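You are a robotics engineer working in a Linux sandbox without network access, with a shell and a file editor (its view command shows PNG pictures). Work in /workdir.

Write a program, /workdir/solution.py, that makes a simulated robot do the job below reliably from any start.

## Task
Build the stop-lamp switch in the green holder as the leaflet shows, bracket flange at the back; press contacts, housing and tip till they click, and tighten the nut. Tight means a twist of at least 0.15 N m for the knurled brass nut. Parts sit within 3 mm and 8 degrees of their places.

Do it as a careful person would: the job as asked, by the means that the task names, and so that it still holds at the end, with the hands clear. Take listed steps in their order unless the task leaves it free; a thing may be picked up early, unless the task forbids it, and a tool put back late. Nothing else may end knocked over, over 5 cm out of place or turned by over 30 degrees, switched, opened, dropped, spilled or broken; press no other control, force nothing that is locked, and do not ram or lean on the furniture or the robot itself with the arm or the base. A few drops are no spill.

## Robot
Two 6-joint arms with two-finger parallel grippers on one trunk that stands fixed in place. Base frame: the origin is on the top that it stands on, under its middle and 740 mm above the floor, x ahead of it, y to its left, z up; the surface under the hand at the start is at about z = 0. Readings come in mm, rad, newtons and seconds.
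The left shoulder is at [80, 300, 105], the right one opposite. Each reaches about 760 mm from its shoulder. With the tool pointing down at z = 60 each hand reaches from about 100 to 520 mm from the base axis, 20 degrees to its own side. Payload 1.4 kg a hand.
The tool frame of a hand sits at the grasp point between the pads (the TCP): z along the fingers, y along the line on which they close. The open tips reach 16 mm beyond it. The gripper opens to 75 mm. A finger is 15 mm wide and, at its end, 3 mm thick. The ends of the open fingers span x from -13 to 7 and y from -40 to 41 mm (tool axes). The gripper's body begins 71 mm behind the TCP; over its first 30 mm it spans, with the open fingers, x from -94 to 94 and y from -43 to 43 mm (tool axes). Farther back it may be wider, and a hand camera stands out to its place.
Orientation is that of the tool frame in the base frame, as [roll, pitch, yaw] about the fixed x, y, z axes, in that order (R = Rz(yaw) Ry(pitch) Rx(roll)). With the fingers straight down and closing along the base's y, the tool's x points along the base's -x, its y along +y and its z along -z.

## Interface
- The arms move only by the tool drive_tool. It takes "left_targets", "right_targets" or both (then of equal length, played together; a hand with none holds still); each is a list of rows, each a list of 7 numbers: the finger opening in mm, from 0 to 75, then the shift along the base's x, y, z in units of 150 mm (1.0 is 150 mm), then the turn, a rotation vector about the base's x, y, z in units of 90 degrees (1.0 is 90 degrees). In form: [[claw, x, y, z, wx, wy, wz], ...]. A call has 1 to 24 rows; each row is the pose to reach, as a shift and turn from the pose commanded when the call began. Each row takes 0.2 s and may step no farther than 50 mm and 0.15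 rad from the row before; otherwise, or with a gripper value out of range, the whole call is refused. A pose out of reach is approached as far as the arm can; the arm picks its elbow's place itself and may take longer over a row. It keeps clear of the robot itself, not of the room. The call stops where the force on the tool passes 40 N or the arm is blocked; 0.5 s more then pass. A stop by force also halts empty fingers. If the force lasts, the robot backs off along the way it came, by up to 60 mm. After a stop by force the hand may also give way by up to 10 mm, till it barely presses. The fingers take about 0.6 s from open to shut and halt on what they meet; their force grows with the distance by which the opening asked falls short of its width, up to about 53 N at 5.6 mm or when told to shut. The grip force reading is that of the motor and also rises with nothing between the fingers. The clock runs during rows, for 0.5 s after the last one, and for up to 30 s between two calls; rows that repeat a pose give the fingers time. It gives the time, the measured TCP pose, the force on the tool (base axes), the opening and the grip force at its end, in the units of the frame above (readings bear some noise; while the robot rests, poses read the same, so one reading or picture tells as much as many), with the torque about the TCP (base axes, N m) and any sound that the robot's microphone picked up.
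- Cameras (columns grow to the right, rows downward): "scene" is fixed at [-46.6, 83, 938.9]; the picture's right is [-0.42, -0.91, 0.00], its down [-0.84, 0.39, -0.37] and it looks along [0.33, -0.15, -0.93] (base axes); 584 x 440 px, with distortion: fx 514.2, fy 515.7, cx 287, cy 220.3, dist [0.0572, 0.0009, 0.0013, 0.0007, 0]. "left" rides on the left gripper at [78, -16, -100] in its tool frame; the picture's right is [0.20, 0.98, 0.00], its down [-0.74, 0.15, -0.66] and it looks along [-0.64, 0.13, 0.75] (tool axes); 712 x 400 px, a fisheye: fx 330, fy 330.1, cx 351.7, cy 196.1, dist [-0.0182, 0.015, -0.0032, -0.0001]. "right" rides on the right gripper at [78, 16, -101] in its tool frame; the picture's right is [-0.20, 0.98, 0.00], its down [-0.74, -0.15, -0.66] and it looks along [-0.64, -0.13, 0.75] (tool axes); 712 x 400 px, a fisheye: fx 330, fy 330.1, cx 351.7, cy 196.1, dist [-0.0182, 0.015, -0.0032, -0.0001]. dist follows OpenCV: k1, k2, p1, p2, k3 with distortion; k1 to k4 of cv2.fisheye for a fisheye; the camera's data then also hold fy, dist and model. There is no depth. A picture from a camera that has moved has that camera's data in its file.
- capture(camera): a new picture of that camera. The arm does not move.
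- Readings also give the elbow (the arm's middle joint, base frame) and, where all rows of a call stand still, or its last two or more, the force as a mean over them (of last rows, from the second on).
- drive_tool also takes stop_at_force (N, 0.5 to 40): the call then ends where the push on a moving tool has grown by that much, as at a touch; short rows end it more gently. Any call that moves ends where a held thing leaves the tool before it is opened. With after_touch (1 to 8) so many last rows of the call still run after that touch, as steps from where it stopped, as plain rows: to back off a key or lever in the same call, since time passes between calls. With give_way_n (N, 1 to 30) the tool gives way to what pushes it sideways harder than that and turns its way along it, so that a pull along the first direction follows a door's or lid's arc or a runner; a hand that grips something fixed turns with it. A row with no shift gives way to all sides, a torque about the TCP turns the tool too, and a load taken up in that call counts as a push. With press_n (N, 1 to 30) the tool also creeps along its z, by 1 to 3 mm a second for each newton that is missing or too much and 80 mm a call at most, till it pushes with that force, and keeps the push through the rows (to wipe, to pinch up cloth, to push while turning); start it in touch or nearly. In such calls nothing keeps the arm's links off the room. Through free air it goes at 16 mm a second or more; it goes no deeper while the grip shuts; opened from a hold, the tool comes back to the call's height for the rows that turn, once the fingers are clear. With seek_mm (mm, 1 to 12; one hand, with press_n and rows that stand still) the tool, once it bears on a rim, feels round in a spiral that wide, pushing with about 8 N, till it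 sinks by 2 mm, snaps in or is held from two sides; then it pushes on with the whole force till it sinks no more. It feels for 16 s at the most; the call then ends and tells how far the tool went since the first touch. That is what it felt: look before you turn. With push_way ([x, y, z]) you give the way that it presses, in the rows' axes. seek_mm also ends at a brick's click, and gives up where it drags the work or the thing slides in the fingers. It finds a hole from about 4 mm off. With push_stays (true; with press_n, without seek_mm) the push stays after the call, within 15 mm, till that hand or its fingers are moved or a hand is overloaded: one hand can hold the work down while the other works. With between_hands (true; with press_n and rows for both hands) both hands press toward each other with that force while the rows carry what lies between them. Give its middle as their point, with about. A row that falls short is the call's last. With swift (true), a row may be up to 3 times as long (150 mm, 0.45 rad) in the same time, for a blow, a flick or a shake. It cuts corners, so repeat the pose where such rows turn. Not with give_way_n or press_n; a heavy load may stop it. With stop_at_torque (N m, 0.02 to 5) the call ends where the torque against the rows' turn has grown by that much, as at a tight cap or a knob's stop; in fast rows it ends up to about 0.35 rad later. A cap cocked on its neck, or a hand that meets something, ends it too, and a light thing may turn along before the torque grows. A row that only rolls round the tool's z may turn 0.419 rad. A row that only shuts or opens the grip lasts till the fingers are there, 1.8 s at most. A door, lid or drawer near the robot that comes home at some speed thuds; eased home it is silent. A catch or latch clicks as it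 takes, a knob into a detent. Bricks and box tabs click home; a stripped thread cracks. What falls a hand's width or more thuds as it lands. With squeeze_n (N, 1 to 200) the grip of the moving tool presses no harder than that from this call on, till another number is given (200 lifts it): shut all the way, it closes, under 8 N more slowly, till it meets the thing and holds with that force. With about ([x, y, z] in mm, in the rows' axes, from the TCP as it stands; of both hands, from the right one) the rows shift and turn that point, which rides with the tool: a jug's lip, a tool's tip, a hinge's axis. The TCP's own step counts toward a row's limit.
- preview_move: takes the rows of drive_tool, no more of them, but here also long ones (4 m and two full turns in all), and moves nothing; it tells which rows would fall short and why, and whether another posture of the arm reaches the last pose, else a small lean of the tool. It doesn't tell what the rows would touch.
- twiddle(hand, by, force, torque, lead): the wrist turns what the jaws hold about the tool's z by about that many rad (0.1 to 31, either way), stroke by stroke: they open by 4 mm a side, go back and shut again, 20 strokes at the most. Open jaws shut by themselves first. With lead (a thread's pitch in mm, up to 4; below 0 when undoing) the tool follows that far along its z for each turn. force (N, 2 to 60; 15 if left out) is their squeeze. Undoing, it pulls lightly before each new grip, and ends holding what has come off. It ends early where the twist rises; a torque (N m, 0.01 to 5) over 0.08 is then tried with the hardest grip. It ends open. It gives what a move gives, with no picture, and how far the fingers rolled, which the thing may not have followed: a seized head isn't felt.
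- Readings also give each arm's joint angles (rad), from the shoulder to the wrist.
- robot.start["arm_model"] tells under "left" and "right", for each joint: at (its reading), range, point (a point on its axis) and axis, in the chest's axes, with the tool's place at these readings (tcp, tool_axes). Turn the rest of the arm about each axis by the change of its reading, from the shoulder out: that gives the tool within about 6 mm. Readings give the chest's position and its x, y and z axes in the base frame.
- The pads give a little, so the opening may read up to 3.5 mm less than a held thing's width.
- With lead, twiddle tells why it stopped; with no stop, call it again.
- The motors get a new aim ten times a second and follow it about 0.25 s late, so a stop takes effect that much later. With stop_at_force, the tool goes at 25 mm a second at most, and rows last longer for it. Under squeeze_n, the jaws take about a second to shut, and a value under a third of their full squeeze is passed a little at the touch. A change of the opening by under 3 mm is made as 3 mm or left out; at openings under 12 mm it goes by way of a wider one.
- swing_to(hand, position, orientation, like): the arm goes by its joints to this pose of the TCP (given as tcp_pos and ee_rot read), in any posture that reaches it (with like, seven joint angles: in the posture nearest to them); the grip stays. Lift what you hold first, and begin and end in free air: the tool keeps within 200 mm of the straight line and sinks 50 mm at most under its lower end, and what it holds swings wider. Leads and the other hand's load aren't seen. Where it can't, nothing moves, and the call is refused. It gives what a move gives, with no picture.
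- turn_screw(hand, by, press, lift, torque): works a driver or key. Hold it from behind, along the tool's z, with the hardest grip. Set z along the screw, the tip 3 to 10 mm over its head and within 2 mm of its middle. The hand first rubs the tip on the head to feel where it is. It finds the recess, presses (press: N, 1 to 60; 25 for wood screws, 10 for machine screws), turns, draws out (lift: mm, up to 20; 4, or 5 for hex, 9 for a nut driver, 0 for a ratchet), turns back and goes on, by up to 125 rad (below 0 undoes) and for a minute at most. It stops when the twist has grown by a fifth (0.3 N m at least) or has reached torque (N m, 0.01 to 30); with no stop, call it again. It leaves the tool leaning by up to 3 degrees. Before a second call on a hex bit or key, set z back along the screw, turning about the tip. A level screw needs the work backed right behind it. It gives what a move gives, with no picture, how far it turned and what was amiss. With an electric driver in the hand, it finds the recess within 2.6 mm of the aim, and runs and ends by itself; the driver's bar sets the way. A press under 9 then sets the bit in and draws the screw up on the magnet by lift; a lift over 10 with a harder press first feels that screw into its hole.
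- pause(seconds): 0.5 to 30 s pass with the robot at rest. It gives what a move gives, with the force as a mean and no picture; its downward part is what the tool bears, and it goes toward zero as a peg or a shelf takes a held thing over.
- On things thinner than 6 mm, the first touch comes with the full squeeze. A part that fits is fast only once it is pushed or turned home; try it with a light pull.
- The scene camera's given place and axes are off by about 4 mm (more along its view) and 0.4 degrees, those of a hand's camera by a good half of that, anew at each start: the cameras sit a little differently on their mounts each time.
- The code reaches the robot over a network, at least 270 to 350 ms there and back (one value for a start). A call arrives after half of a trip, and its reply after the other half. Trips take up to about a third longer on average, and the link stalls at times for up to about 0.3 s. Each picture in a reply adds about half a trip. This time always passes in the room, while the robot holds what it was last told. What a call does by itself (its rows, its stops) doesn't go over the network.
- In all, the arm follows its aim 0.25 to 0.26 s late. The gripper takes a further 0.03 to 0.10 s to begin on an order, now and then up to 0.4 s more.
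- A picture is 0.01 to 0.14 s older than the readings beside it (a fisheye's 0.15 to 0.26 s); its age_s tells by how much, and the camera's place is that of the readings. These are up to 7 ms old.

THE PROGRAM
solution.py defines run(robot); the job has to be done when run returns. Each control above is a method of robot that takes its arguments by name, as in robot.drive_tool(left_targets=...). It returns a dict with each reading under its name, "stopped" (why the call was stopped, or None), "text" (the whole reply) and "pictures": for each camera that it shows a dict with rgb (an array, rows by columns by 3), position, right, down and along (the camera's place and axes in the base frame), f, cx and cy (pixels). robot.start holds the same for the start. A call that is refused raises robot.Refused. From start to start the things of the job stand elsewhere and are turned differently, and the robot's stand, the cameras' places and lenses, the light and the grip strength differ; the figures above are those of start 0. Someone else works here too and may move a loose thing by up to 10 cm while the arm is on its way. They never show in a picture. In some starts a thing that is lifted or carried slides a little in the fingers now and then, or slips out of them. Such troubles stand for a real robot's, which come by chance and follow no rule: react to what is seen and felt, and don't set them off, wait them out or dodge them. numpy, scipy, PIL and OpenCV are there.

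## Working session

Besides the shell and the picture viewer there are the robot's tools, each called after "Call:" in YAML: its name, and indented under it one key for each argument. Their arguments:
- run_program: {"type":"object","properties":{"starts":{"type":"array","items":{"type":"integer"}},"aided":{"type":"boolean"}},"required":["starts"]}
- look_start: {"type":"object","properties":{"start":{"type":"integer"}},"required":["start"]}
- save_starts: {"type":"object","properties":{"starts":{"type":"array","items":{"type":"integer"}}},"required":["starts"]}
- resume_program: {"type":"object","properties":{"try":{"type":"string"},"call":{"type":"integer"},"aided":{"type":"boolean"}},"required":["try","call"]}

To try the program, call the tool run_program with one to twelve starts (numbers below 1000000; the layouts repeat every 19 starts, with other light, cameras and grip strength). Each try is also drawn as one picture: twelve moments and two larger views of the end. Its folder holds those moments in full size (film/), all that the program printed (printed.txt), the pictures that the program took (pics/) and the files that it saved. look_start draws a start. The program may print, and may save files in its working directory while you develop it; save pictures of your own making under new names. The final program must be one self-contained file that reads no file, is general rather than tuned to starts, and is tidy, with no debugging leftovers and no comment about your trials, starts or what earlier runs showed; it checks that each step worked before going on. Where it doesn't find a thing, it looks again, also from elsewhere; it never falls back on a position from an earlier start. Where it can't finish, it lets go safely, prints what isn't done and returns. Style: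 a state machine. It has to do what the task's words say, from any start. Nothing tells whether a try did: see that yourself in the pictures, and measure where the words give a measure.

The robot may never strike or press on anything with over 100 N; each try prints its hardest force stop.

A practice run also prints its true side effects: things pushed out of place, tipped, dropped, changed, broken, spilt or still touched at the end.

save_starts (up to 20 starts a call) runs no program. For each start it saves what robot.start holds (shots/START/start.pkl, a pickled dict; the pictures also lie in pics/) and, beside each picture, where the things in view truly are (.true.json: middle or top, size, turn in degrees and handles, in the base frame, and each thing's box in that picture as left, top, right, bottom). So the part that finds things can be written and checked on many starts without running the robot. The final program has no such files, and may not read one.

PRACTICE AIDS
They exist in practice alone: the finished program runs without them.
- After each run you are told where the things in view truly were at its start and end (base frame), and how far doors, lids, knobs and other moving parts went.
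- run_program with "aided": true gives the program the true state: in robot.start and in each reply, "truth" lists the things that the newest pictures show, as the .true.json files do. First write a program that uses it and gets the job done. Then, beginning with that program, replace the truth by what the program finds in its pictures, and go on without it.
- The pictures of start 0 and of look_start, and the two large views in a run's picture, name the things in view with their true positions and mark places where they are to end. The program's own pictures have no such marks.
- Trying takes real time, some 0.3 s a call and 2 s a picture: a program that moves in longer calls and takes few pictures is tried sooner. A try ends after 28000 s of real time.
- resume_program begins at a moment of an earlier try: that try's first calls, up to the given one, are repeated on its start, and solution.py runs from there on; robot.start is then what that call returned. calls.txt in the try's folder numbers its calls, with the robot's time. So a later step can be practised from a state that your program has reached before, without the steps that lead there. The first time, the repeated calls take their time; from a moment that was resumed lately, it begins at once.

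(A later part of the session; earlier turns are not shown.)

```bash
cd /workdir && cat src/a_geometry.py src/b_vision.py
```

```text
"""Builds the stop-lamp switch in the green holder, step by step as on the leaflet.

The right hand assembles. The left hand is a second eye and fetches parts that lie too far
left. The arms' readings are some degrees off, so every pose that matters is measured by
fitting edge models of the fixtures, the parts and the fingers to the hand cameras' pictures.
Lengths are in mm, angles in rad, and poses are 4 x 4 matrices in the base frame.
"""
import functools
import itertools

import cv2
import numpy as np
from scipy.optimize import least_squares
from scipy.spatial import ConvexHull, cKDTree
from scipy.spatial.distance import cdist
from scipy.spatial.transform import Rotation

DEG = np.pi / 180
X, Y, Z = np.eye(3)


# ---------------------------------------------------------------------------- rigid poses

def turn(vector):
    return cv2.Rodrigues(np.asarray(vector, float))[0]


def rotvec(matrix):
    return Rotation.from_matrix(matrix[:3, :3]).as_rotvec()


def pose(position=(0, 0, 0), rotation=None):
    result = np.eye(4)
    result[:3, 3] = position
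    if rotation is not None:
        result[:3, :3] = rotation
    return result


def spun(axis, angle):
    return pose(rotation=turn(np.asarray(axis, float) * angle))


def inverse(t):
    return pose(-t[:3, :3].T @ t[:3, 3], t[:3, :3].T)


def carry(t, points):
    return np.asarray(points, float) @ t[:3, :3].T + t[:3, 3]


def shifted(t, shift):
    return pose(t[:3, 3] + shift, t[:3, :3])


def nudged(t, step):
    """The pose shifted by step[:3] and turned about its own origin by step[3:]."""
    return pose(t[:3, 3] + step[:3], turn(step[3:]) @ t[:3, :3])


def gap(t, reference):
    """The step that nudges reference onto t."""
    return np.r_[t[:3, 3] - reference[:3, 3], rotvec(t[:3, :3] @ reference[:3, :3].T)]


def norm(vector):
    return float(np.linalg.norm(vector))


def unit(vectors):
    vectors = np.asarray(vectors, float)
    return vectors / (np.linalg.norm(vectors, axis=-1, keepdims=True) + 1e-12)


def angle_between(a, b):
    return float(np.arccos(np.clip(unit(a) @ unit(b), -1, 1)))


def heading(vector):
    return float(np.arctan2(vector[1], vector[0]))


def wrap(angle, period=2 * np.pi):
    return (angle + period / 2) % period - period / 2


def turn_onto(a, b):
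    """The smallest rotation that takes direction a to direction b."""
    return turn(unit(np.cross(a, b)) * angle_between(a, b))


def stiffness(shift, twist, axes=np.eye(3), pivot=(0, 0, 0)):
    """Inverse covariance of a pose from its spreads along and about axes through a pivot beside it."""
    result, lever = np.zeros((6, 6)), np.eye(6)
    result[:3, :3] = axes @ np.diag(np.ones(3) / np.square(shift)) @ axes.T
    result[3:, 3:] = axes @ np.diag(np.ones(3) / np.square(twist)) @ axes.T
    lever[:3, 3:] = np.cross(np.eye(3), pivot).T
    return lever.T @ result @ lever


# ---------------------------------------------------------------------------- shapes

class Shape:
    """Convex solids, for hiding and touching, and the edges that a camera sees on them."""

    FACETS = 16

    def __init__(self, spacing=1.2):
        self.spacing = spacing
        self.points = np.zeros((0, 3))
        self.tangents = np.zeros((0, 3))
        self.solids = []
        self.corners = []
        self.tints = []
        self.cones, self.sheets = [], []
        self.skins = {}
        self.low, self.high = np.full(3, np.inf), np.full(3, -np.inf)

    def line(self, a, b):
        a, b = np.asarray(a, float), np.asarray(b, float)
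        count = max(1, int(norm(b - a) / self.spacing - 0.37))
        shares = (np.arange(count) + 1) / (count + 1)
        self.points = np.vstack([self.points, a + shares[:, None] * (b - a)])
        self.tangents = np.vstack([self.tangents, np.tile(unit(b - a), (count, 1))])
        return self

    def path(self, corners):
        for a, b in zip(corners, corners[1:]):
            self.line(a, b)
        return self

    def rim(self, dx, dy, z, at=(0, 0)):
        corners = [(at[0] + i * dx / 2, at[1] + j * dy / 2, z)
                   for i, j in ((1, 1), (-1, 1), (-1, -1), (1, -1), (1, 1))]
        return self.path(corners)

    def ring(self, diameter, z, at=(0, 0)):
        count = max(12, int(np.pi * diameter / self.spacing + 0.37))
        angles = np.arange(count) * 2 * np.pi / count
        out = np.c_[np.cos(angles), np.sin(angles), np.zeros(count)]
        self.points = np.vstack([self.points, out * diameter / 2 + [at[0], at[1], z]])
        self.tangents = np.vstack([self.tangents, np.cross(Z, out)])
        return self

    def solid(self, corners, tint=None):
        corners = np.asarray(corners, float)
        self.solids.append(np.unique(ConvexHull(corners).equations.round(6), axis=0))
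        self.corners.append(corners)
        self.tints.append(tint)
        self.low, self.high = np.minimum(self.low, corners.min(axis=0)), np.maximum(self.high, corners.max(axis=0))
        return self

    def box(self, dx, dy, z0, z1, tint=None, at=(0, 0), rims=(0, 1)):
        feet = [(at[0] + i * dx / 2, at[1] + j * dy / 2) for i in (-1, 1) for j in (-1, 1)]
        for index in rims:
            self.rim(dx, dy, (z0, z1)[index], at)
        if z1 - z0 > 2.5:
            for x, y in feet:
                self.line((x, y, z0), (x, y, z1))
        return self.solid([(x, y, z) for x, y in feet for z in (z0, z1)], tint)

    def cone(self, d0, d1, z0, z1, tint=None, at=(0, 0), rims=(0, 1)):
        for index in rims:
            self.ring((d0, d1)[index], (z0, z1)[index], at)
        if z1 - z0 > 2.5:
            self.cones.append((np.array(at, float), d0 / 2, d1 / 2, z0, z1))
        angles = np.arange(self.FACETS) * 2 * np.pi / self.FACETS
        return self.solid([(at[0] + d / 2 * np.cos(a), at[1] + d / 2 * np.sin(a), z)
                           for d, z in ((d0, z0), (d1, z1)) for a in angles], tint)

    def sheet(self, corners, thickness):
        """The rim of a thin plate in the plane y = 0, with the plate on the right of the way."""
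        self.sheets.append((Shape(self.spacing).path([(x, 0, z) for x, z in corners]), thickness))
        return self

    def edges(self, eye):
        """Edge points and tangents, with the outlines that thin and round solids show to this eye."""
        points, tangents = [self.points], [self.tangents]
        for rim, thickness in self.sheets:
            facing = (np.cross(rim.tangents, Y) * (eye - rim.points)).sum(axis=1)
            points.append(rim.points - np.outer(np.sign(facing * eye[1]), Y) * thickness / 2)
            tangents.append(rim.tangents)
        for at, r0, r1, z0, z1 in self.cones:
            way = eye[:2] - at
            reach = (r0 + (r1 - r0) * (eye[2] - z0) / (z1 - z0)) / (norm(way) + 1e-9)
            count = max(2, int((z1 - z0) / self.spacing - 0.37))
            shares = (np.arange(count)[:, None] + 1) / (count + 1)
            for side in (-1, 1):
                angle = heading(way) + side * np.arccos(np.clip(reach, -1, 1))
                out = np.array([np.cos(angle), np.sin(angle)])
                a, b = np.r_[at + r0 * out, z0], np.r_[at + r1 * out, z1]
                points.append(a + shares * (b - a))
                tangents.append(np.tile(unit(b - a), (count, 1)))
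        return np.vstack(points), np.vstack(tangents)

    def first_hits(self, starts, end, grow):
        """For each segment to a common end, the share of the way at which it enters (inf: never)."""
        result = np.full(len(starts), np.inf)
        columns = np.vstack([np.transpose(starts), np.ones(len(starts))])
        for planes in self.solids:
            height = planes @ columns
            climb = (planes @ np.r_[end, 1])[:, None] - height
            share = (grow - height) / np.where(np.abs(climb) < 1e-9, 1e-9, climb)
            enter = np.where(climb <= -1e-9, share, 0).max(axis=0).clip(0)
            leave = np.where(climb > -1e-9, share, 1).min(axis=0).clip(None, 1)
            result = np.minimum(result, np.where(enter < leave, enter, np.inf))
        return result

    def hides(self, points, eye, grow=-0.08):
        return np.isfinite(self.first_hits(points, eye, grow))

    def skin(self, spacing):
        """Points all over the solids' surfaces, about that far apart."""
        if spacing not in self.skins:
            points = []
            for corners in self.corners:
                for a, b, c in corners[ConvexHull(corners).simplices]:
                    count = int(2 * max(norm(b - a), norm(c - a), norm(c - b)) / spacing) + 1
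                    i, j = np.tril_indices(count + 1)
                    points.append(a + (np.outer(i - j, b - a) + np.outer(j, c - a)) / count)
            points = np.vstack(self.corners + points)
            _, first = np.unique(np.floor(points / spacing), axis=0, return_index=True)
            self.skins[spacing] = np.unique(np.vstack(self.corners + [points[first]]), axis=0)
        return self.skins[spacing]

    def coloured(self, tint):
        """For each solid of a colour, the points of the skin that lie on it."""
        skin = self.skin(norm(self.high - self.low) / 16)
        columns = np.vstack([skin.T, np.ones(len(skin))])
        return [skin[(planes @ columns).max(axis=0) < 0.01]
                for planes, own in zip(self.solids, self.tints) if own == tint]

    def distance(self, points):
        """A lower bound of each point's distance from the shape, negative inside it."""
        columns = np.vstack([np.transpose(points), np.ones(len(points))])
        return np.min([(planes @ columns).max(axis=0) for planes in self.solids], axis=0)


# ---------------------------------------------------------------------------- pictures

def band(values, low, high, soft):
    return (np.minimum(values - low, high - values) / soft + 0.5).clip(0, 1)


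def tint_maps(rgb):
    """For each colour of the bench, how surely each pixel has it."""
    logs = np.log(rgb + 4)
    red, blue = logs[..., 0] - logs[..., 1], logs[..., 2] - logs[..., 1]
    table = band(red, -0.9, -0.36, 0.08) * band(blue, 0.06, 0.34, 0.06) * band(logs[..., 1], 3.5, 9, 0.3)
    level = np.median(logs[..., 1][table > 0.5]) if (table > 0.5).any() else 4.9
    bright = logs.max(axis=2) - level
    plain = band(red, -0.33, 0.25, 0.1) * band(blue, -0.28, 0.28, 0.1)
    maps = {"table": table,
            "green": band(red, -2, -0.2, 0.1) * band(blue, -2, -0.08, 0.1),
            "blue": band(blue, 0.42, 9, 0.1) * band(bright, -1.5, 9, 0.3),
            "yellow": band(red, -0.14, 0.55, 0.1) * band(blue, -9, -0.2, 0.1) * band(bright, -1.7, 9, 0.3),
            "red": band(red, 0.55, 9, 0.15),
            "white": plain * band(bright, -0.45, 9, 0.3),
            "grey": plain * band(bright, -1.1, 9, 0.3),
            "dark": np.maximum(band(red, -0.7, 0.3, 0.1) * band(blue, -0.25, 0.4, 0.1), bright < -1.6)
            * band(bright, -9, -0.75, 0.5)}
    return {name: np.uint8(255 * image) for name, image in maps.items()}


@functools.lru_cache(maxsize=4)
def smoothed(view):
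    return cv2.GaussianBlur(view.rgb.astype(np.float32), (0, 0), 0.6)


class View:
    """One picture with its lens, its camera's pose and the things that may hide others."""

    def __init__(self, picture):
        self.rgb = np.ascontiguousarray(picture["rgb"])
        self.focal = np.array([picture["f"], picture.get("fy", picture["f"])])
        self.middle = np.array([picture["cx"], picture["cy"]])
        self.dist = np.asarray(picture.get("dist", np.zeros(5)), float)
        self.fisheye = picture.get("model") == "fisheye"
        axes = np.array([picture[key] for key in ("right", "down", "along")], float).T
        self.pose = pose(picture["position"], Rotation.from_matrix(axes).as_matrix())
        dark = (smoothed(self).max(axis=2) < 14).astype(np.uint8)
        rows, columns = np.indices(dark.shape)
        outer = np.hypot(columns - self.middle[0], rows - self.middle[1]) > 0.95 * self.focal[0]
        self.blind = cv2.dilate(dark * outer, np.ones((9, 9), np.uint8))
        self.hand, self.other_hands = [], []
        self.arm, self.joints, self.registered = None, None, False
        self.tints = tint_maps(smoothed(self))

    def tint(self, name):
        return self.tints[name] / np.float32(255)

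    @property
    def eye(self):
        return self.pose[:3, 3]

    def project(self, points):
        local = (np.asarray(points, float) - self.eye) @ self.pose[:3, :3]
        x, y, z = local[..., 0], local[..., 1], local[..., 2]
        k = self.dist
        if self.fisheye:
            radius = np.hypot(x, y) + 1e-9
            angle = np.arctan2(radius, z).clip(None, 1.6)
            s = angle * angle
            gain = angle * (1 + s * (k[0] + s * (k[1] + s * (k[2] + s * k[3])))) / radius
            a, b = gain * x, gain * y
        else:
            x, y = x / np.maximum(z, 1), y / np.maximum(z, 1)
            s = x * x + y * y
            gain = 1 + s * (k[0] + s * (k[1] + s * k[4]))
            a = x * gain + 2 * k[2] * x * y + k[3] * (s + 2 * x * x)
            b = y * gain + k[2] * (s + 2 * y * y) + 2 * k[3] * x * y
        return np.stack([a, b], axis=-1) * self.focal + self.middle

    def ray(self, pixel):
        lens = np.array([[self.focal[0], 0, self.middle[0]], [0, self.focal[1], self.middle[1]],
                         [0, 0, 1]])
        pixels = np.asarray(pixel, float).reshape(-1, 1, 2)
        undo = cv2.fisheye.undistortPoints if self.fisheye else cv2.undistortPoints
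        flat = undo(pixels, lens, self.dist).reshape(-1, 2)
        rays = unit(np.c_[flat, np.ones(len(flat))]) @ self.pose[:3, :3].T
        return rays.reshape(np.shape(pixel)[:-1] + (3,))

    def at_height(self, pixel, height):
        ray = self.ray(pixel)
        return self.eye + ray * ((height - self.eye[2]) / ray[..., 2:])

    def shows(self, pixels, margin=4):
        rows, columns = self.blind.shape
        inside = ((pixels > margin) & (pixels < [columns - 1 - margin, rows - 1 - margin])).all(-1)
        cells = np.where(inside[..., None], pixels, 0).round().astype(int)
        return inside & (self.blind[cells[..., 1], cells[..., 0]] == 0)

    def hidden(self, points, others, grow=0.8):
        """Which points the hands or the other things cover."""
        result = np.zeros(len(points), bool)
        for shape, place in self.hands() + list(others):
            back = inverse(place)
            result |= shape.hides(carry(back, points), carry(back, self.eye), grow)
        return result

    def mask(self, things, corner=(0, 0), size=None, tint=None):
        """The pixels that things cover, or only their solids of one colour."""
        image = np.zeros(self.blind.shape if size is None else (size, size), np.uint8)
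        for shape, place in things:
            for corners, own in zip(shape.corners, shape.tints):
                world = carry(place, corners)
                world = world[(world - self.eye) @ self.pose[:3, 2] > 0.15 * np.linalg.norm(world - self.eye, axis=1)]
                if len(world) > 2 and tint in (None, own):
                    hull = cv2.convexHull(np.int32((self.project(world) - corner) * 8))
                    cv2.fillConvexPoly(image, hull, 1, shift=3)
        return image

    def hands(self):
        return [(shape, self.pose @ place) for shape, place in self.hand] + self.other_hands

    def scale_at(self, point):
        """Pixels per mm."""
        return self.focal[0] / norm(point - self.eye)

    def seen_edges(self, shape, place, others=()):
        """Edge points and tangents of a shape, in its own frame, that this picture shows."""
        eye = carry(inverse(place), self.eye)
        points, tangents = shape.edges(eye)
        keep = ~shape.hides(points, eye) & self.shows(self.project(carry(place, points)))
        points, tangents = points[keep], tangents[keep]
        keep = ~self.hidden(carry(place, points), others)
        return points[keep], tangents[keep]

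    def outline(self, place, points, tangents):
        """Pixels of edge points, the edges' normals there and how little they are shortened."""
        world = carry(place, points)
        pixels = self.project(world)
        along = (self.project(world + 0.1 * tangents @ place[:3, :3].T) - pixels) * 10
        full = self.focal[0] / np.linalg.norm(world - self.eye, axis=1)
        length = np.linalg.norm(along, axis=1) / full
        along = unit(along)
        return pixels, np.c_[-along[:, 1], along[:, 0]], length.clip(0, 1)

    def find_edges(self, pixels, normals, reach):
        """For each pixel, the offset along its normal to the likeliest edge, and its contrast."""
        steps = np.arange(-np.ceil(reach) - 1.5, np.ceil(reach) + 1.6, 0.5)
        line = pixels[:, None] + steps[:, None] * normals[:, None]
        side = np.c_[normals[:, 1], -normals[:, 0]][:, None]
        profile = sum(sample(smoothed(self), line + offset * side) for offset in (-1, 0, 1)) / 3
        slope = np.linalg.norm(profile[:, 2:] - profile[:, :-2], axis=2)
        before, here, after = slope[:, :-2], slope[:, 1:-1], slope[:, 2:]
        places = steps[2:-2]
        merit = np.sqrt(here) * ((here >= before) & (here > after))
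        merit = merit * np.exp(-0.5 * np.square(places / (0.75 * reach)))
        rows, best = np.arange(len(pixels)), merit.argmax(axis=1)
        a, b, c = before[rows, best], here[rows, best], after[rows, best]
        offsets = places[best] + (0.25 * (c - a) / np.maximum(2 * b - a - c, 1e-6)).clip(-.3, .3)
        return offsets, b * (merit[rows, best] > 0)


def sample(image, pixels):
    pixels = np.asarray(pixels, np.float32)
    return cv2.remap(image, pixels[..., 0], pixels[..., 1], cv2.INTER_CUBIC,
                     borderMode=cv2.BORDER_REPLICATE)


def lonely(pixels, normals):
    """Weights that fall for edge points with another, parallel edge right beside them."""
    weights = np.ones(len(pixels))
    a, b = cKDTree(pixels).query_pairs(3.2, output_type="ndarray").T
    across = np.abs(((pixels[a] - pixels[b]) * normals[a]).sum(axis=1))
    close = (np.abs((normals[a] * normals[b]).sum(axis=1)) > 0.9) & (across > 0.5) & (across < 2.4)
    weights[a[close]] = weights[b[close]] = 0.2
    return weights


def edge_terms(view, place, points, tangents, reach):
    """Misfit (px) of each edge point, its weight, and its slope against a move of the point."""
    pixels, normals, length = view.outline(place, points, tangents)
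    offsets, contrast = view.find_edges(pixels, normals, reach)
    world = carry(place, points)
    slopes = np.stack([((view.project(world + 0.05 * axis) - pixels) * normals).sum(axis=1) * 20
                       for axis in (X, Y, Z)], axis=1)
    clear = ((contrast - 3) / 9).clip(0, 1)
    weights = clear * length * lonely(pixels, normals) / (1 + np.square(offsets / (0.3 * reach))) ** 2
    return world, offsets, weights, slopes, clear


class Fit:
    """The outcome of a fit: the pose, what the edges alone tell of it and how well they agree."""

    def __init__(self, place, information, agreement, count):
        self.pose, self.information = place, information
        self.agreement, self.count = agreement, count


EDGE_NOISE = 0.9
WIDE, NARROW = (7, 5, 4, 3, 2.2, 1.6, 1.6), (3, 2.2, 1.6, 1.6)


def solve_pose(start, prior, firmness, gather, reaches):
    """Gauss-Newton steps on the edge terms that gather(pose, reach, afresh) yields."""
    place, information, agreement, count = start, np.zeros((6, 6)), 0.0, 0
    for index, reach in enumerate(reaches):
        terms = gather(place, reach, index % 2 == 0)
        if not terms:
            break
        world, offsets, weights, slopes, clear = (np.concatenate(t) for t in zip(*terms))
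        rows = np.c_[slopes, np.cross(world - place[:3, 3], slopes)]
        scale = 1 / (EDGE_NOISE * max(1, reach / 2)) ** 2
        information = scale * (rows.T * weights) @ rows
        pull = scale * (rows.T * weights) @ offsets - firmness @ gap(place, prior)
        place = nudged(place, np.linalg.solve(information + firmness, pull))
        agreement, count = float(np.mean(clear * (np.abs(offsets) < 0.8))), len(offsets)
    return Fit(place, information, agreement, count)


def fit_thing(views, shape, start, firmness, others=(), reaches=WIDE, prior=None):
    """The pose of a shape in pictures whose cameras' poses are known."""
    seen = []

    def gather(place, reach, afresh):
        if afresh:
            seen[:] = [(view, view.seen_edges(shape, place, others)) for view in views]
        return [edge_terms(view, place, *edges, reach) for view, edges in seen if len(edges[0]) > 3]

    return solve_pose(start, start if prior is None else prior, firmness, gather, reaches)


def fit_camera(view, things, firmness, others=(), reaches=WIDE, prior=None):
    """Moves a view's camera to where the things of known pose fit its picture."""
    seen = []

    def gather(place, reach, afresh):
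        view.pose = place
        if afresh:
            seen[:] = [(at, view.seen_edges(shape, at, [t for t in things if t[1] is not at]
                                            + list(others))) for shape, at in things]
        terms = [edge_terms(view, at, *edges, reach) for at, edges in seen if len(edges[0]) > 3]
        return [(world, offsets, weights, -slopes, clear)
                for world, offsets, weights, slopes, clear in terms]

    fit = solve_pose(view.pose, view.pose if prior is None else prior, firmness, gather, reaches)
    view.pose = fit.pose
    return fit


class Search:
    """Slides a shape's edges and colours over the part of a picture around one pixel."""

    BINS = 12

    def __init__(self, view, pixel, radius, span):
        self.view, self.radius = view, int(radius)
        self.half = self.radius + int(span)
        self.corner = np.round(pixel).astype(int) - self.half
        patch = self.cut(smoothed(view), cv2.BORDER_REPLICATE)
        gx = cv2.Sobel(patch, cv2.CV_32F, 1, 0) / 8
        gy = cv2.Sobel(patch, cv2.CV_32F, 0, 1) / 8
        xx, xy, yy = (gx * gx).sum(axis=2), (gx * gy).sum(axis=2), (gy * gy).sum(axis=2)
        self.maps = []
        for angle in np.arange(self.BINS) * np.pi / self.BINS:
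            c, s = np.cos(angle), np.sin(angle)
            across = np.sqrt(np.abs(c * c * xx + 2 * c * s * xy + s * s * yy))
            along = np.sqrt(np.abs(s * s * xx - 2 * c * s * xy + c * c * yy))
            strength = np.maximum(across - 1.5 * along - 1, 0).astype(np.float32)
            self.maps.append(cv2.GaussianBlur(strength / (strength + 6), (0, 0), 0.9))

    def cut(self, image, border=cv2.BORDER_CONSTANT):
        move = np.float32([[1, 0, -self.corner[0]], [0, 1, -self.corner[1]]])
        return cv2.warpAffine(image, move, (2 * self.half + 1,) * 2, flags=cv2.INTER_NEAREST,
                              borderMode=border)

    def total(self, maps, pixels, weights):
        """The weighted mean of the maps under the pixels, for every shift of them."""
        size = 2 * self.radius + 1
        result = np.zeros((size, size), np.float32)
        cells = np.round(pixels - self.corner).astype(int) - self.radius
        for image, (u, v), weight in zip(maps, cells, weights):
            if 0 <= min(u, v) and max(u, v) + size <= len(image):
                result += np.float32(weight) * image[v:v + size, u:u + size]
        return result / max(np.sum(weights), 1e-6)

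    def edge_scores(self, shape, place, most=160):
        eye = carry(inverse(place), self.view.eye)
        points, tangents = shape.edges(eye)
        seen = np.flatnonzero(~shape.hides(points, eye))
        seen = seen[::1 + len(seen) // most]
        pixels, normals, length = self.view.outline(place, points[seen], tangents[seen])
        bins = np.round(np.arctan2(normals[:, 1], normals[:, 0]) / np.pi * self.BINS).astype(int)
        return self.total([self.maps[b % self.BINS] for b in bins], pixels, length)

    def fill_scores(self, shape, place, tint, colour, open_view):
        """How well a colour fills a shape's outline and ends there, where the view is open."""
        size = 2 * (self.half - self.radius) + 1
        inside = self.view.mask([(shape, place)], self.corner + self.radius, size, tint)
        whole = self.view.mask([(shape, place)], self.corner + self.radius, size)
        width = 2 * int(2 + 0.12 * np.sqrt(whole.sum())) + 1
        around = cv2.dilate(whole, np.ones((width, width), np.uint8)) - whole
        hit, area, spill = (cv2.matchTemplate(image, np.float32(kernel), cv2.TM_CCORR) for image, kernel
                            in ((colour, inside), (open_view, inside), (colour, around)))
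        return hit / (0.8 * area + 0.2 * inside.sum() + 1.5 * spill + 1)

    def peak(self, scores):
        row, column = np.unravel_index(scores.argmax(), scores.shape)
        return float(scores[row, column]), np.array([column, row]) - self.radius


class Probe:
    """Scores many small changes of a thing's pose against one picture at once."""

    def __init__(self, view, kind, place, others, reach):
        self.view, self.origin = view, place[:3, 3]
        search = Search(view, view.project(self.origin), reach * view.scale_at(self.origin),
                        span_in(view, kind.shape, place))
        points, tangents = view.seen_edges(kind.shape, place, others)
        points, tangents = points[::1 + len(points) // 110], tangents[::1 + len(points) // 110]
        _, normals, length = view.outline(place, points, tangents)
        layers = np.round(np.arctan2(normals[:, 1], normals[:, 0]) / np.pi * Search.BINS).astype(int) % Search.BINS
        inner = np.vstack([0.8 * skin + 0.2 * skin.mean(axis=0) for skin in kind.shape.coloured(kind.tint)])
        inner = inner[view.shows(view.project(carry(place, inner))) & ~view.hidden(carry(place, inner), others, 2)]
        inner = inner[::1 + len(inner) // 50]
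        self.levers = np.vstack([points, inner]) @ place[:3, :3].T
        self.layers = np.r_[layers, np.full(len(inner), Search.BINS)]
        self.weights = np.r_[length / (length.sum() + 8), np.full(len(inner), 0.4 / (len(inner) + 8))]
        self.corner, self.count = search.corner, len(points)
        self.sharp = np.array(search.maps + [search.cut(view.tint(kind.tint))])
        self.soft = np.array([cv2.GaussianBlur(image, (0, 0), 1.5) for image in self.sharp])

    def scores(self, steps, soft=False):
        moved = self.levers @ Rotation.from_rotvec(-steps[:, 3:]).as_matrix() + steps[:, None, :3] + self.origin
        cells = (self.view.project(moved) - self.corner).round().astype(int).clip(0, self.sharp.shape[1] - 1)
        return (self.soft if soft else self.sharp)[self.layers, cells[..., 1], cells[..., 0]] @ self.weights


def hunt(views, kind, prior, firmness, others=()):
    """The fit of a thing that may be well off its prior pose: many poses are drawn, the best refined."""
    spread, random = np.linalg.cholesky(np.linalg.inv(firmness)), np.random.default_rng(1)
    probes = [Probe(view, kind, prior, others, 3 * np.abs(spread[:3]).max() + 3) for view in views]
    draws = np.vstack([np.zeros(6), 1.2 * random.normal(size=(2400, 6))])
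    for width in (0.5, 0.25, 0.12, 0):
        scores = sum(probe.scores(draws @ spread.T, width > 0.2) for probe in probes)
        best = draws[np.argsort(0.004 * np.square(draws).sum(axis=1) - scores)[:24]]
        draws = np.vstack([best, np.repeat(best, 40, axis=0) + width * random.normal(size=(960, 6))])
    fits = [fit_thing(views, kind.shape, start, firmness, others, NARROW, prior)
            for start in (prior, nudged(prior, spread @ best[0]))]
    fit = max(fits, key=lambda f: f.agreement - 0.004 * gap(f.pose, prior) @ firmness @ gap(f.pose, prior))
    fit.colour = colour_share(views, kind, fit.pose, others)
    return fit


def colour_share(views, kind, place, others):
    """How much of what the pictures show of a thing at a pose has the thing's colour."""
    inner = carry(place, np.vstack([0.8 * skin + 0.2 * skin.mean(axis=0) for skin in kind.shape.coloured(kind.tint)]))
    values = []
    for view in views:
        pixels = view.project(inner)
        pixels = pixels[view.shows(pixels) & ~view.hidden(inner, others)].round().astype(int)
        values += list(view.tints[kind.tint][pixels[:, 1], pixels[:, 0]] / 255)
    return float(np.mean(values)) if values else 0.0


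def span_in(view, shape, place):
    """How far, in pixels, a shape reaches from its origin's pixel."""
    pixels = view.project(carry(place, np.vstack(shape.corners)))
    return min(np.abs(pixels - view.project(place[:3, 3])).max() * 1.25 + 6, 260)


def aim_camera(view, shape, place, radius, rolls):
    """Turns a view's camera till a shape of known pose lies on its picture."""
    start, target = view.pose, place[:3, 3]
    pixel = view.project(target)
    search = Search(view, pixel, radius, span_in(view, shape, place))
    best = (-1, start)
    for roll in rolls:
        view.pose = nudged(start, np.r_[0, 0, 0, unit(target - view.eye) * roll])
        score, shift = search.peak(search.edge_scores(shape, place))
        swing = turn_onto(view.ray(pixel + shift), target - view.eye)
        best = max(best, (score, pose(view.eye, swing @ view.pose[:3, :3])), key=lambda b: b[0])
    view.pose = best[1]
```

```bash
cd /workdir && cat src/c_models.py src/d_arm.py | head -c 29500
```

```text
# ---------------------------------------------------------------------------- the hands

MIRROR = np.diag([1.0, -1, 1, 1])
TIP = 16.0


def finger_shape():
    """The finger on the tool's +y side, shut."""
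    def inner(x, z):
        return np.array([x, -0.3 + 0.047 * (TIP - z), z])

    front = [inner(6, z) for z in (TIP, -10.4, -46)]
    outer = [p + Y * thick for p, thick in zip(front, (3.25, 6.5, 19.4))]
    back = [inner(-4.4, TIP), inner(-22.9, -2), inner(-55.6, -40)]
    waist, root = inner(-30.1, -10.4), [inner(6, -56), inner(-75, -56)]
    shape = Shape(1.5).path(outer).path(back).line(front[0], front[2])
    shape.line(outer[0], front[0]).line(front[0], back[0])
    shape.solid(front[:2] + outer[:2] + back[:2] + [waist, back[0] + 3 * Y, back[1] + 4 * Y, waist + 5 * Y])
    return shape.solid([front[1], outer[1], waist, waist + 5 * Y] + root + [p + 22 * Y for p in root])


def palm_shape(side):
    """The gripper's body with the wrist, and the camera on its arm."""
    y = 16 * side
    shape = Shape(12).box(96, 108, -71, -56, at=(-32, 0)).box(110, 100, -101, -71, at=(-39, 0))
    shape.cone(76, 76, -150, -101, at=(-44, 0)).box(34, 36, -122, -86, at=(80, y))
    return shape.solid([(x, y + dy, z + dz) for x, z in ((-10, -135), (70, -122))
                        for dy in (-12, 12) for dz in (-14, 6)])


FINGER = finger_shape()
FINGER_SKIN = np.vstack([FINGER.skin(2)[FINGER.skin(2)[:, 2] > -4], FINGER.skin(6)])
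CARRIAGE = Shape(20).box(100, 140, -101, -52, at=(-40, 0))
BALL_RADII = np.array([50, 42, 42, 42, 50, 70, 66, 50, 45, 45, 45, 48, 46, 48, 42])


def finger_places(opening):
    return [pose(Y * opening / 2), MIRROR @ pose(Y * opening / 2)]


# ---------------------------------------------------------------------------- fixtures

def holder_shape():
    shape = Shape(1.6).box(63.4, 89.3, 0.5, 8, "grey").box(40, 47.9, 8, 23, "green")
    shape.rim(16.75, 28.7, 23).rim(8.25, 36.2, 8, (-25.8, 0))
    for x, y in itertools.product((-22, 22), (-36, 36)):
        shape.cone(7.5, 7.5, 8, 10.9, "grey", (x, y), rims=(1,))
    return shape


def rack_shape():
    return Shape(2).box(43.7, 118.4, 0.3, 5, "grey").box(28, 110.8, 5, 21.4, "grey")


def stand_shape():
    shape = Shape(1.8).box(43.9, 120, 0.3, 4.9, "grey").box(21.9, 18, 4.9, 28, "grey", (1.1, 31.6))
    shape.cone(10.6, 10.6, 28, 33.4, "grey", (0, 31.6)).cone(16.5, 16.5, 4.9, 17, "dark", (0, -32.3))
    return shape.cone(9.4, 9.4, 17, 21.8, "dark", (0, -32.3), rims=(1,))


HOLDER, RACK, STAND = holder_shape(), rack_shape(), stand_shape()
MAST = Shape(10).cone(106, 106, 0, 58).cone(96, 96, 58, 140).cone(56, 56, 140, 700)
FOOT = Shape(10).box(76, 204, 0, 12).cone(100, 100, 12, 110)


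# ---------------------------------------------------------------------------- parts

def base_shape():
    shape = Shape(1.2).box(14, 25.9, 0, 12, "white", rims=(0,)).box(28.1, 34, 12, 14, "white")
    shape.box(24.2, 30.1, 14, 18.2, "white", rims=(1,)).cone(5.3, 5.3, 18.2, 26, "white", rims=(0,))
    shape.cone(5.3, 3, 26, 28, "white", rims=())
    return shape.rim(9.4, 4.5, 18.2, (0, 9)).rim(9.4, 4.5, 18.2, (0, -9))


def contact_shape():
    side = [(4.9, 28), (4.9, 16), (3.15, 16), (3.15, 0)]
    shape = Shape(0.8).sheet(side + [(-x, z) for x, z in side[::-1]] + side[:1], 1)
    shape.sheet([(1.6 * np.cos(a), 23.4 + 1.6 * np.sin(a)) for a in np.linspace(0, 2 * np.pi, 11)], 1)
    for half, low, high in ((4.9, 16, 28), (3.15, 0, 16)):
        shape.solid(list(itertools.product((-half, half), (-0.5, 0.5), (low, high))), "yellow")
    return shape


def spring_shape():
    return Shape(0.8).cone(8.2, 8.2, 0.2, 13.7, "dark")


def slider_shape():
    return Shape(1).box(15, 15, 0, 15.9, "yellow").ring(7.1, 15.9).rim(15, 15, 5.5).rim(15, 15, 8.9)


def plunger_shape():
    shape = Shape(1).cone(4.4, 4.4, 0, 6.5, "dark", rims=(0,)).cone(10.8, 10.8, 6.5, 8.2, "dark")
    return shape.cone(5.5, 5.5, 8.2, 39.5, "dark", rims=()).cone(5.5, 3.6, 39.5, 41, "dark", rims=(1,))


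def housing_shape():
    shape = Shape(1.3).box(28.2, 34.1, 0, 34.9, "blue").cone(11.6, 11.6, 34.9, 49.5, "grey", rims=(0,))
    shape.cone(11.6, 9.75, 49.5, 51, "grey", rims=(1,)).ring(5.9, 51)
    for y in (-14.9, 14.9):
        shape.box(16.2, 2, 34.9, 36.6, "blue", (0, y), rims=(1,))
    return shape


def bracket_shape():
    """The origin lies under the hole; the flange hangs down on the +x side."""
    profile = [(-14, 0), (-14, 2), (18, 2), (18, -20.1), (16, -20.1), (16, 0), (-14, 0)]
    shape = Shape(1.2).ring(12, 2)
    for y in (-13, 13):
        shape.path([(x, y, z) for x, z in profile])
    for x, z in profile[:5]:
        shape.line((x, -13, z), (x, 13, z))
    shape.solid(list(itertools.product((-14, 18), (-13, 13), (0, 2))), "yellow")
    return shape.solid(list(itertools.product((16, 18), (-13, 13), (-20.1, 2))), "yellow")


def washer_shape():
    return Shape(1.2).cone(23.8, 23.8, 0, 2, "grey").ring(12.5, 2)


def nut_shape():
    return Shape(1.2).cone(23.9, 23.9, 0, 8.8, "yellow").ring(11.7, 8.8)


def tip_shape():
    return Shape(1).cone(13.2, 13.2, 0, 10.5, "red", rims=(0,)).cone(13.2, 11.2, 10.5, 11.6, "red", rims=(1,))


class Grip:
    """A pose of the tool in a part's frame, and the part's width between the fingers."""

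    def __init__(self, place, width, cost=0.0):
        self.pose, self.width, self.cost = place, width, cost

    def near(self, other):
        return (norm(carry(self.pose, TIP * Z) - carry(other.pose, TIP * Z)) < 3
                and angle_between(self.pose[:3, 2], other.pose[:3, 2]) < 7 * DEG)


def pinch(axis, point, pitch, depth):
    """The pose of a tool that closes along an axis, with its tips some depth beyond a point."""
    along = turn(axis * pitch) @ -Z
    axes = np.c_[np.cross(axis, along), axis, along]
    return pose(point + (depth - TIP) * along - 0.8 * axes[:, 0], axes)


class Kind:
    """A kind of thing: its shape, colour and symmetry, how it can lie and how it can be held.

    A pinch is a closing axis, the width along it and the points, best first, to close on.
    """

    def __init__(self, shape, tint, fold, centre, pinches=(), flips=False):
        self.shape, self.tint, self.fold, self.flips = shape, tint, fold, flips
        self.centre = np.array(centre, float)
        self.corners = np.vstack(shape.corners)
        self.size = 2 * np.linalg.norm(self.corners - self.centre, axis=1).max()
        self.rests = [rest for rest in self.find_rests() if self.steadiness(rest) > 0.05]
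        self.grips = [Grip(pinch(axis, point, pitch, depth), width, 0.4 * rank + cost)
                      for axis, width, points in pinches for rank, point in enumerate(points)
                      for depth, cost in ((4.5, 0), (2.5, 0.4), (0.9, 1.5))
                      for pitch in np.arange(-24, 24) * 7.5 * DEG]

    def variants(self, place):
        """The poses that are the same as this one to the eye."""
        if self.fold == 0 and abs(place[2, 2]) < 0.9:
            level = place[:3, :3].T @ np.cross(Z, place[:3, 2])
            return [place @ spun(Z, heading(level)) @ twin for twin in self.twins(2)]
        return [place @ twin for twin in self.twins(24)]

    def twins(self, steps=1):
        """The turns that leave the thing looking the same; a round one has as many as asked."""
        count = self.fold or steps
        turns = [spun(Z, 2 * np.pi * index / count) for index in range(count)]
        over = pose(self.centre) @ spun(X, np.pi) @ pose(-self.centre)
        return turns + [over @ t for t in turns] * self.flips

    def find_rests(self):
        """Poses on the plane z = 0 that the thing keeps, the most upright first."""
        hull = ConvexHull(self.corners).equations
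        depths = -(hull[:, :3] @ self.centre + hull[:, 3])
        downs = []
        for plane, depth in sorted(zip(hull, depths), key=lambda pair: pair[0][2]):
            foot = self.centre + depth * plane[:3]
            stable = (hull[:, :3] @ foot + hull[:, 3]).max() < 0.01
            alike = [twin[:3, :3] @ plane[:3] for twin in self.twins(64)]
            if stable and all(angle_between(a, b) > 9 * DEG for a in alike for b, _ in downs):
                downs.append((plane[:3], depth))
        rests = []
        for down, depth in downs:
            rotation = turn_onto(down, -Z) if down[2] < 0.999 else turn(X * np.pi)
            rests.append(pose(depth * Z - rotation @ self.centre, rotation))
        return rests

    def steadiness(self, rest):
        """The tilt that a resting thing takes without falling over; a round one may roll."""
        corners = carry(rest, self.corners)
        feet = corners[corners[:, 2] < 0.25][:, :2]
        if self.fold == 0 and abs(rest[2, 2]) < 0.5:
            return np.ptp(feet, axis=0).max() / self.size
        margin = cv2.pointPolygonTest(cv2.convexHull(np.float32(feet)), (0.0, 0.0), True)
        return margin / carry(rest, self.centre)[2]

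    def yaws(self, rest):
        """The turns about the vertical that make a rest look different."""
        period = 2 * np.pi
        if abs(rest[2, 2]) > 0.99:
            period = period / self.fold if self.fold else 0.1
        elif self.flips:
            period = np.pi
        return np.arange(0, period - 0.01, 10 * DEG)


BRACKET_POINTS = [(15, 0, 1), (17, 0, -2), (9, 0, 1)]
KINDS = {
    "base": Kind(base_shape(), "white", 2, (0, 0, 13), [(X, 28.1, [(0, 0, 17.5), (0, 0, 13)]), (Y, 34, [(0, 0, 17.5), (0, 0, 13)])]),
    "contact": Kind(contact_shape(), "yellow", 2, (0, 0, 15), [(X, 9.8, [(0, 0, 24.5)])]),
    "spring": Kind(spring_shape(), "dark", 0, (0, 0, 6.95), [(X, 8.2, [(0, 0, 10), (0, 0, 7)])], flips=True),
    "slider": Kind(slider_shape(), "yellow", 4, (0, 0, 8), [(X, 15, [(0, 0, 11), (0, 0, 8)])]),
    "plunger": Kind(plunger_shape(), "dark", 0, (0, 0, 20), [(X, 5.5, [(0, 0, 31), (0, 0, 25)])]),
    "housing": Kind(housing_shape(), "blue", 2, (0, 0, 22), [(X, 28.2, [(0, 0, 25)]), (Y, 34.1, [(0, 0, 25)])]),
    "bracket": Kind(bracket_shape(), "yellow", 1, (8.3, 0, -3.4), [(Y, 26, BRACKET_POINTS), (-Y, 26, BRACKET_POINTS)]),
    "washer": Kind(washer_shape(), "grey", 0, (0, 0, 1), [(X, 23.8, [(0, 0, 1)])], flips=True),
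    "nut": Kind(nut_shape(), "yellow", 0, (0, 0, 4.4), [(X, 23.9, [(0, 0, 6), (0, 0, 4.4)])], flips=True),
    "tip": Kind(tip_shape(), "red", 0, (0, 0, 6), [(X, 13.2, [(0, 0, 7.5), (0, 0, 6)])]),
    "rack": Kind(RACK, "grey", 2, (0, 0, 10)),
    "stand": Kind(STAND, "grey", 1, (0, 0, 5))}


# ---------------------------------------------------------------------------- arms

JOINTS = [0, 1, 3, 4, 5, 6]
FINGERS_DOWN = np.diag([-1.0, 1, -1])
POSE_WEIGHT = np.array([1, 1, 1, 150, 150, 150])


class Stopped(Exception):
    """The robot ended a move early."""


class Chain:
    """An arm's kinematics, as the robot reads them or with their errors.

    The errors are the joints' zeros, the sag of three joints, the tool's seat and the base's place.
    """

    SPREAD = np.array([0.03] + [0.035] * 5 + [0.008] * 3 + [1.0, 1.0, 2.0] + [0.005] * 3 + [8.0] * 2)

    def __init__(self, start, side):
        model = start["arm_model"][side]
        chest = np.array(start["chest position"], float).round()
        self.home = np.array(model["at"])[JOINTS]
        self.limits = np.array(model["range"])[JOINTS]
        self.points = np.array(model["point"])[JOINTS] + chest
        self.axes = unit(np.array(model["axis"])[JOINTS])
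        self.tool = pose(model["tcp"] + chest,
                         Rotation.from_matrix(np.array(model["tool_axes"]).T).as_matrix())
        self.errors = None

    def links(self, joints):
        """The tool's pose, and each joint's axis and a point on it."""
        rotation, shift, axes, points = np.eye(3), np.zeros(3), [], []
        for axis, point, angle in zip(self.axes, self.points, joints - self.home):
            axes.append(rotation @ axis)
            points.append(rotation @ point + shift)
            rotation = rotation @ turn(axis * angle)
            shift = points[-1] - rotation @ point
        return pose(shift, rotation) @ self.tool, np.array(axes), np.array(points)

    def plain(self, joints):
        tool, axes, points = self.links(joints)
        return tool, np.vstack([np.cross(axes, tool[:3, 3] - points).T, axes.T])

    def actual(self, joints):
        """The angles at which the joints truly stand."""
        sag = self.errors[6:9] * self.plain(joints)[1][2, 1:4] / 300
        return joints + self.errors[:6] + np.r_[0, sag, 0, 0]

    def forward(self, joints):
        """The tool's pose and its Jacobian."""
        if self.errors is None:
            return self.plain(joints)
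        tool, jacobian = self.plain(self.actual(joints))
        tool = tool @ pose(self.errors[9:12], turn(self.errors[12:15]))
        return shifted(tool, np.r_[self.errors[15:], 0]), jacobian

    def guess(self, tool):
        """Joint angles from the arm's build, good enough to start from."""
        base, shoulder, elbow, wrist, cross, flange = self.points
        centre = np.r_[flange[:2], cross[2]]
        aim = carry(tool @ inverse(self.tool), centre) - base
        swing = heading(aim)
        local = turn(-Z * swing) @ tool[:3, :3] @ self.tool[:3, :3].T
        pitch = np.arctan2(local[0, 2], local[2, 2])
        roll, spin = -np.arcsin(np.clip(local[1, 2], -1, 1)), np.arctan2(local[1, 0], local[1, 1])
        aim = np.array([norm(aim[:2]), 0, aim[2]]) + base - shoulder - turn(Y * pitch) @ (centre - wrist)
        aim, upper, fore = aim[::2], (elbow - shoulder)[::2], (wrist - elbow)[::2]
        a, b = norm(upper), norm(fore)
        bend = np.arccos(np.clip((aim @ aim - a * a - b * b) / (2 * a * b), -1, 1))
        first = heading(upper) - heading(aim) - np.arctan2(b * np.sin(bend), a + b * np.cos(bend))
        second = bend - heading(upper) + heading(fore)
        signs = np.sign((self.axes * [Z, Y, Y, Y, X, Z]).sum(axis=1))
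        return self.home + signs * [swing, first, second, wrap(pitch - first - second), roll, spin]

    def solve(self, tool, joints=None):
        """The joint angles for a tool pose, limits aside; None where there are none."""
        joints = self.guess(tool) if joints is None else joints
        for _ in range(10):
            reached, jacobian = self.forward(joints)
            miss = gap(tool, reached) * POSE_WEIGHT
            if np.abs(miss).max() < 0.02:
                return joints
            weighted = jacobian * POSE_WEIGHT[:, None]
            step = np.linalg.solve(weighted.T @ weighted + 4 * np.eye(6), weighted.T @ miss)
            joints = joints + step * min(1, 0.4 / np.abs(step).max())
        return None

    def room(self, joints):
        """How far the joints are from their nearest limit."""
        if joints is None:
            return -1.0
        return float(min((joints - self.limits[:, 0]).min(), (self.limits[:, 1] - joints).min()))


class Arm:
    """One arm: where its hand truly is, what it was last told, and its moves."""

    FRICTION = np.array([1, 4, 2.5, 6.5, 7.5, 8]) * 1e-3
    MOST_LAG = np.array([25, 35, 40, 45, 40, 45]) * 1e-3
    JOINT_STIFFNESS = np.array([300, 420, 280, 15, 15, 15]) * 1e3
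    READ_NOISE = 1.5e-3
    MARGIN = 0.04

    def __init__(self, robot, side):
        self.robot, self.side, self.reply = robot, side, robot.start
        self.sign = 1 if side == "right" else -1
        self.told, self.true = Chain(robot.start, side), Chain(robot.start, side)
        self.true.errors = np.zeros(len(Chain.SPREAD))
        self.base = self.told.points[0]
        self.palm = palm_shape(self.sign)
        lens = np.array([[-0.2031, -0.7385, -0.643], [0.9792, -0.1533, -0.1332], [0, -0.6565, 0.7543]])
        if side == "left":
            lens = np.diag([1, -1, 1]) @ lens @ np.diag([-1, 1, 1])
        self.mount = pose([78.2, 16.2 * self.sign, -98.5], Rotation.from_matrix(lens).as_matrix())
        self.read = self.told.home.copy()
        self.command = self.read.copy()
        self.bias, self.way, self.jitter = np.zeros((3, 6))
        self.grip, self.opening = 75.0, 75.0
        self.sightings, self.sounds = [], ""

    @property
    def joints(self):
        return self.read + self.bias

    @property
    def tool(self):
        return self.true.forward(self.joints)[0]

    @property
    def force(self):
        return np.array(self.reply[self.side + "_contact_force"], float)

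    @property
    def twist(self):
        """The torque about the vertical that the tool meets."""
        return float(self.reply[self.side + "_wrist_torque"][2])

    def solids(self, tool=None, opening=None):
        tool = self.tool if tool is None else tool
        places = finger_places(self.opening if opening is None else opening)
        return [(FINGER, tool @ place) for place in places] + [(self.palm, tool)]

    def balls(self, joints):
        """Centres of the balls, with BALL_RADII, that cover the links from the shoulder to the wrist."""
        _, axes, points = self.true.links(self.true.actual(joints))
        shoulder, elbow, wrist, cross, flange = points[1:] + np.r_[self.true.errors[15:], 0]
        ahead = unit(wrist - elbow)
        crest = elbow + 30 * ahead + 55 * np.cross(ahead, axes[2])
        shares = np.linspace(0, 1, 6)[:, None]
        return np.vstack([shoulder + shares * (elbow - shoulder), crest + shares * (wrist - crest),
                          cross, cross - 36 * self.sign * axes[4], flange])

    def reach(self, tool, joints=None):
        """The joint angles that truly bring the tool to a pose, or None."""
        if joints is None and self.true.room(self.true.guess(tool)) < -0.2:
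            return None
        joints = self.true.solve(tool, joints)
        return joints if self.true.room(joints) > self.MARGIN else None

    def attitude(self, point, spin, lean=0.0, tilt=0.0):
        """A tool orientation, told against the line from the arm's base to a point."""
        return (turn(Z * heading(point - self.base)) @ turn(-Y * lean) @ turn(X * tilt)
                @ turn(Z * spin) @ FINGERS_DOWN)

    # ------------------------------------------------------------------------ seeing

    def take(self, reply):
        self.reply = reply
        self.sounds += str(reply.get("heard") or "")
        self.opening = float(reply[self.side + "_opening"])
        angles = np.array(reply[self.side + "_joint angles"], float)[JOINTS]
        tool = pose(reply[self.side + "_tcp_pos"],
                    Rotation.from_euler("xyz", reply[self.side + "_ee_rot"]).as_matrix())
        solved = self.told.solve(tool, angles)
        self.read = angles if solved is None else (angles + solved) / 2
        return reply

    def look(self):
        """A picture from the hand's camera, placed by the calibrated readings."""
        view = View(self.robot.capture(camera=self.side)["pictures"][self.side])
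        view.arm, view.joints = self, self.read.copy()
        view.pose = self.tool @ self.mount
        view.hand = self.solids(inverse(self.mount))[:2] + [(CARRIAGE, inverse(self.mount))]
        return view

    def fit_mount(self, views):
        """Finds the camera's seat on the hand from the fingers in (view, opening) pairs."""
        def gather(place, reach, afresh):
            terms = []
            for view, opening in views:
                view.pose, view.hand = place, []
                fingers = [(FINGER, at) for at in finger_places(opening)]
                for (_, at), other in zip(fingers, fingers[::-1]):
                    world, offsets, weights, slopes, clear = edge_terms(view, at, *view.seen_edges(FINGER, at, [other]), reach)
                    terms.append((world, offsets, weights, -slopes, clear))
            return terms

        ray = unit(TIP * Z - self.mount[:3, 3])
        starts = [shifted(self.mount, depth * ray + [0, y, z])
                  for depth in (-7, 0, 7) for y in (-3, 0, 3) for z in (-4, 0, 4)]
        fit = max((solve_pose(start, self.mount, stiffness(5, 0.003), gather, WIDE) for start in starts),
                  key=lambda fit: fit.agreement)
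        self.mount = fit.pose
        return fit.agreement

    def calibrate(self):
        """Fits the chain's errors to all sightings of the fixtures."""
        for robust in (np.inf, 60, 25, 25):
            normal = np.diag(1 / Chain.SPREAD ** 2)
            pull = -normal @ self.true.errors
            for joints, camera, information in self.sightings:
                tool, jacobian = self.true.forward(joints)
                lever = np.eye(6)
                lever[:3, 3:] = np.cross(np.eye(3), camera[:3, 3] - tool[:3, 3]).T
                slopes = lever @ np.c_[jacobian, jacobian[:, 1:4] * jacobian[2, 1:4] / 300,
                                       np.kron(np.eye(2), tool[:3, :3]), np.eye(6)[:, :2]]
                play = slopes[:, :6] * self.READ_NOISE
                weight = np.linalg.inv(np.linalg.inv(information + stiffness(50, 1)) + play @ play.T
                                       + np.linalg.inv(stiffness(0.15, 0.0005)))
                miss = gap(camera, tool @ self.mount)
                weight = weight / (1 + miss @ weight @ miss / robust)
                normal, pull = normal + slopes.T @ weight @ slopes, pull + slopes.T @ weight @ miss
            self.true.errors = self.true.errors + np.linalg.solve(normal, pull)
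        self.bias = np.zeros(6)

    def learn(self, view, information):
        """Takes the hand's pose from a view whose camera was fitted to the fixtures."""
        if all(np.abs(view.joints - sighting[0]).max() > 0.1 for sighting in self.sightings):
            self.sightings.append((view.joints, view.pose, information))
            self.calibrate()
        joints = self.true.solve(view.pose @ inverse(self.mount), self.joints)
        if joints is not None and np.array_equal(view.joints, self.read):
            self.bias = joints - self.read

    # ------------------------------------------------------------------------ moving

    def rows(self, commands):
        origin = self.told.plain(self.command)[0]
        steps = [gap(self.told.plain(command)[0], origin) for command in commands]
        return [[float(v) for v in (self.grip, *step[:3] / 150, *step[3:] / (np.pi / 2))] for step in steps]

    def send(self, commands, **options):
        """Plays joint commands as rows; raises Stopped if the robot ends the move early."""
        low, high = self.told.limits[:, 0] + 0.004, self.told.limits[:, 1] - 0.004
        commands = [np.clip(command, low, high) for command in commands]
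        for first in range(0, len(commands), 22):
            batch = commands[first:first + 22]
            reply = self.take(self.robot.drive_tool(**{self.side + "_targets": self.rows(batch)}, **options))
            trace(self, batch)  # dev
            self.command = batch[-1]
            if reply["stopped"]:
                self.forget_command()
                raise Stopped(reply["stopped"])

    def forget_command(self):
        self.command, self.way, self.jitter = self.read.copy(), np.zeros(6), np.zeros(6)

    def spread(self, commands, pace):
        """Fills in rows between the commands, so that no row is longer than pace."""
        rows, last = [], self.command
        for command in commands:
            moves = np.array([self.told.plain(last + share * (command - last))[1] @ (command - last)
                              for share in (0, 0.5, 1)])
            count = int(np.ceil(max(np.linalg.norm(moves[:, :3], axis=1).max() / pace,
                                    np.linalg.norm(moves[:, 3:], axis=1).max() / 0.13,
                                    np.abs(command - last)[:3].max() / 0.1, 1e-3)))
            rows += [last + (command - last) * (i + 1) / count for i in range(count)]
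            last = command
        return rows

    def travel(self, waypoints, pace=36):
        """Goes through joint waypoints in free air."""
        self.bias, self.jitter = np.zeros((2, 6))
        for a, b in zip([self.command] + waypoints, waypoints):
            self.way = np.where(np.abs(b - a) > 2 * self.FRICTION, np.sign(b - a), self.way)
        rows = self.spread(waypoints, pace)
        self.send(rows + [rows[-1]])
        if (np.abs(self.command - self.read) > self.MOST_LAG).any():
            note("anchor", self.side, ((self.command - self.read) * 1e3).round(1), self.reply["text"][-300:])  # dev
            self.forget_command()

    def line(self, tool, stride):
        """Joint waypoints along the straight line to a pose, as far as it is within reach."""
        waypoints = [self.joints - self.jitter]
        origin = self.true.forward(waypoints[0])[0]
        step = gap(tool, origin)
        count = int(np.ceil(max(norm(step[:3]) / stride, norm(step[3:]) / 0.1, 1e-3)))
        for index in range(count):
            joints = self.true.solve(nudged(origin, step * (index + 1) / count), waypoints[-1])
            if self.true.room(joints) < 0:
                break
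            waypoints.append(joints)
        return waypoints

    def glide(self, tool, trust=0.6, stride=4):
        """Goes straight to a pose near by, leading each joint across its friction where it turns.

        The arm jitters round its aim, so the next move makes up for only a share of the miss.
        """
        waypoints = self.line(tool, stride)
        rows, lead, mark = [], self.command - waypoints[0], waypoints[0]
        for joints in waypoints[1:]:
            moved = ((joints - mark) * self.way > 0) | (np.abs(joints - mark) > 0.2 * self.FRICTION)
            way = np.where(moved, np.sign(joints - mark), self.way)
            lead = lead + (way - self.way) * self.FRICTION
            self.way, mark = way, np.where(moved, joints, mark)
            rows.append(mark + lead)
        if rows:
            rows = self.spread(rows, 45)
            self.send(rows + [rows[-1]])
            self.jitter = (1 - trust) * (self.joints - mark)

    def miss(self, tool, point):
        """How far a point that rides with the tool is from where a tool pose would put it."""
        return carry(tool, point) - carry(self.tool, point)

    def settle(self, tool, tolerance=0.7):
        """Goes to a pose again and again till the fingertips rest close to it; gives their miss."""
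        held_up = 0
        for trust in (0.7, 0.5, 0.5, 0.4, 0.4, 0.4):
            miss = self.miss(tool, TIP * Z)
            held_up = held_up + 1 if miss[2] < -1.6 else 0
            if held_up > 2 or (norm(miss) < tolerance and norm(gap(tool, self.tool)[3:]) < 0.025):
                break
            self.glide(tool, trust)
            tolerance += 0.04
        return norm(self.miss(tool, TIP * Z))

    def load(self, force):
        """How far the command must lead the joints for the tool to push with a force."""
        return self.true.forward(self.joints)[1][:3].T @ force / self.JOINT_STIFFNESS

    def set_grip(self, opening, **options):
        self.grip = float(np.clip(opening, 0, 75))
        self.send([self.command] * 3, **options)
```

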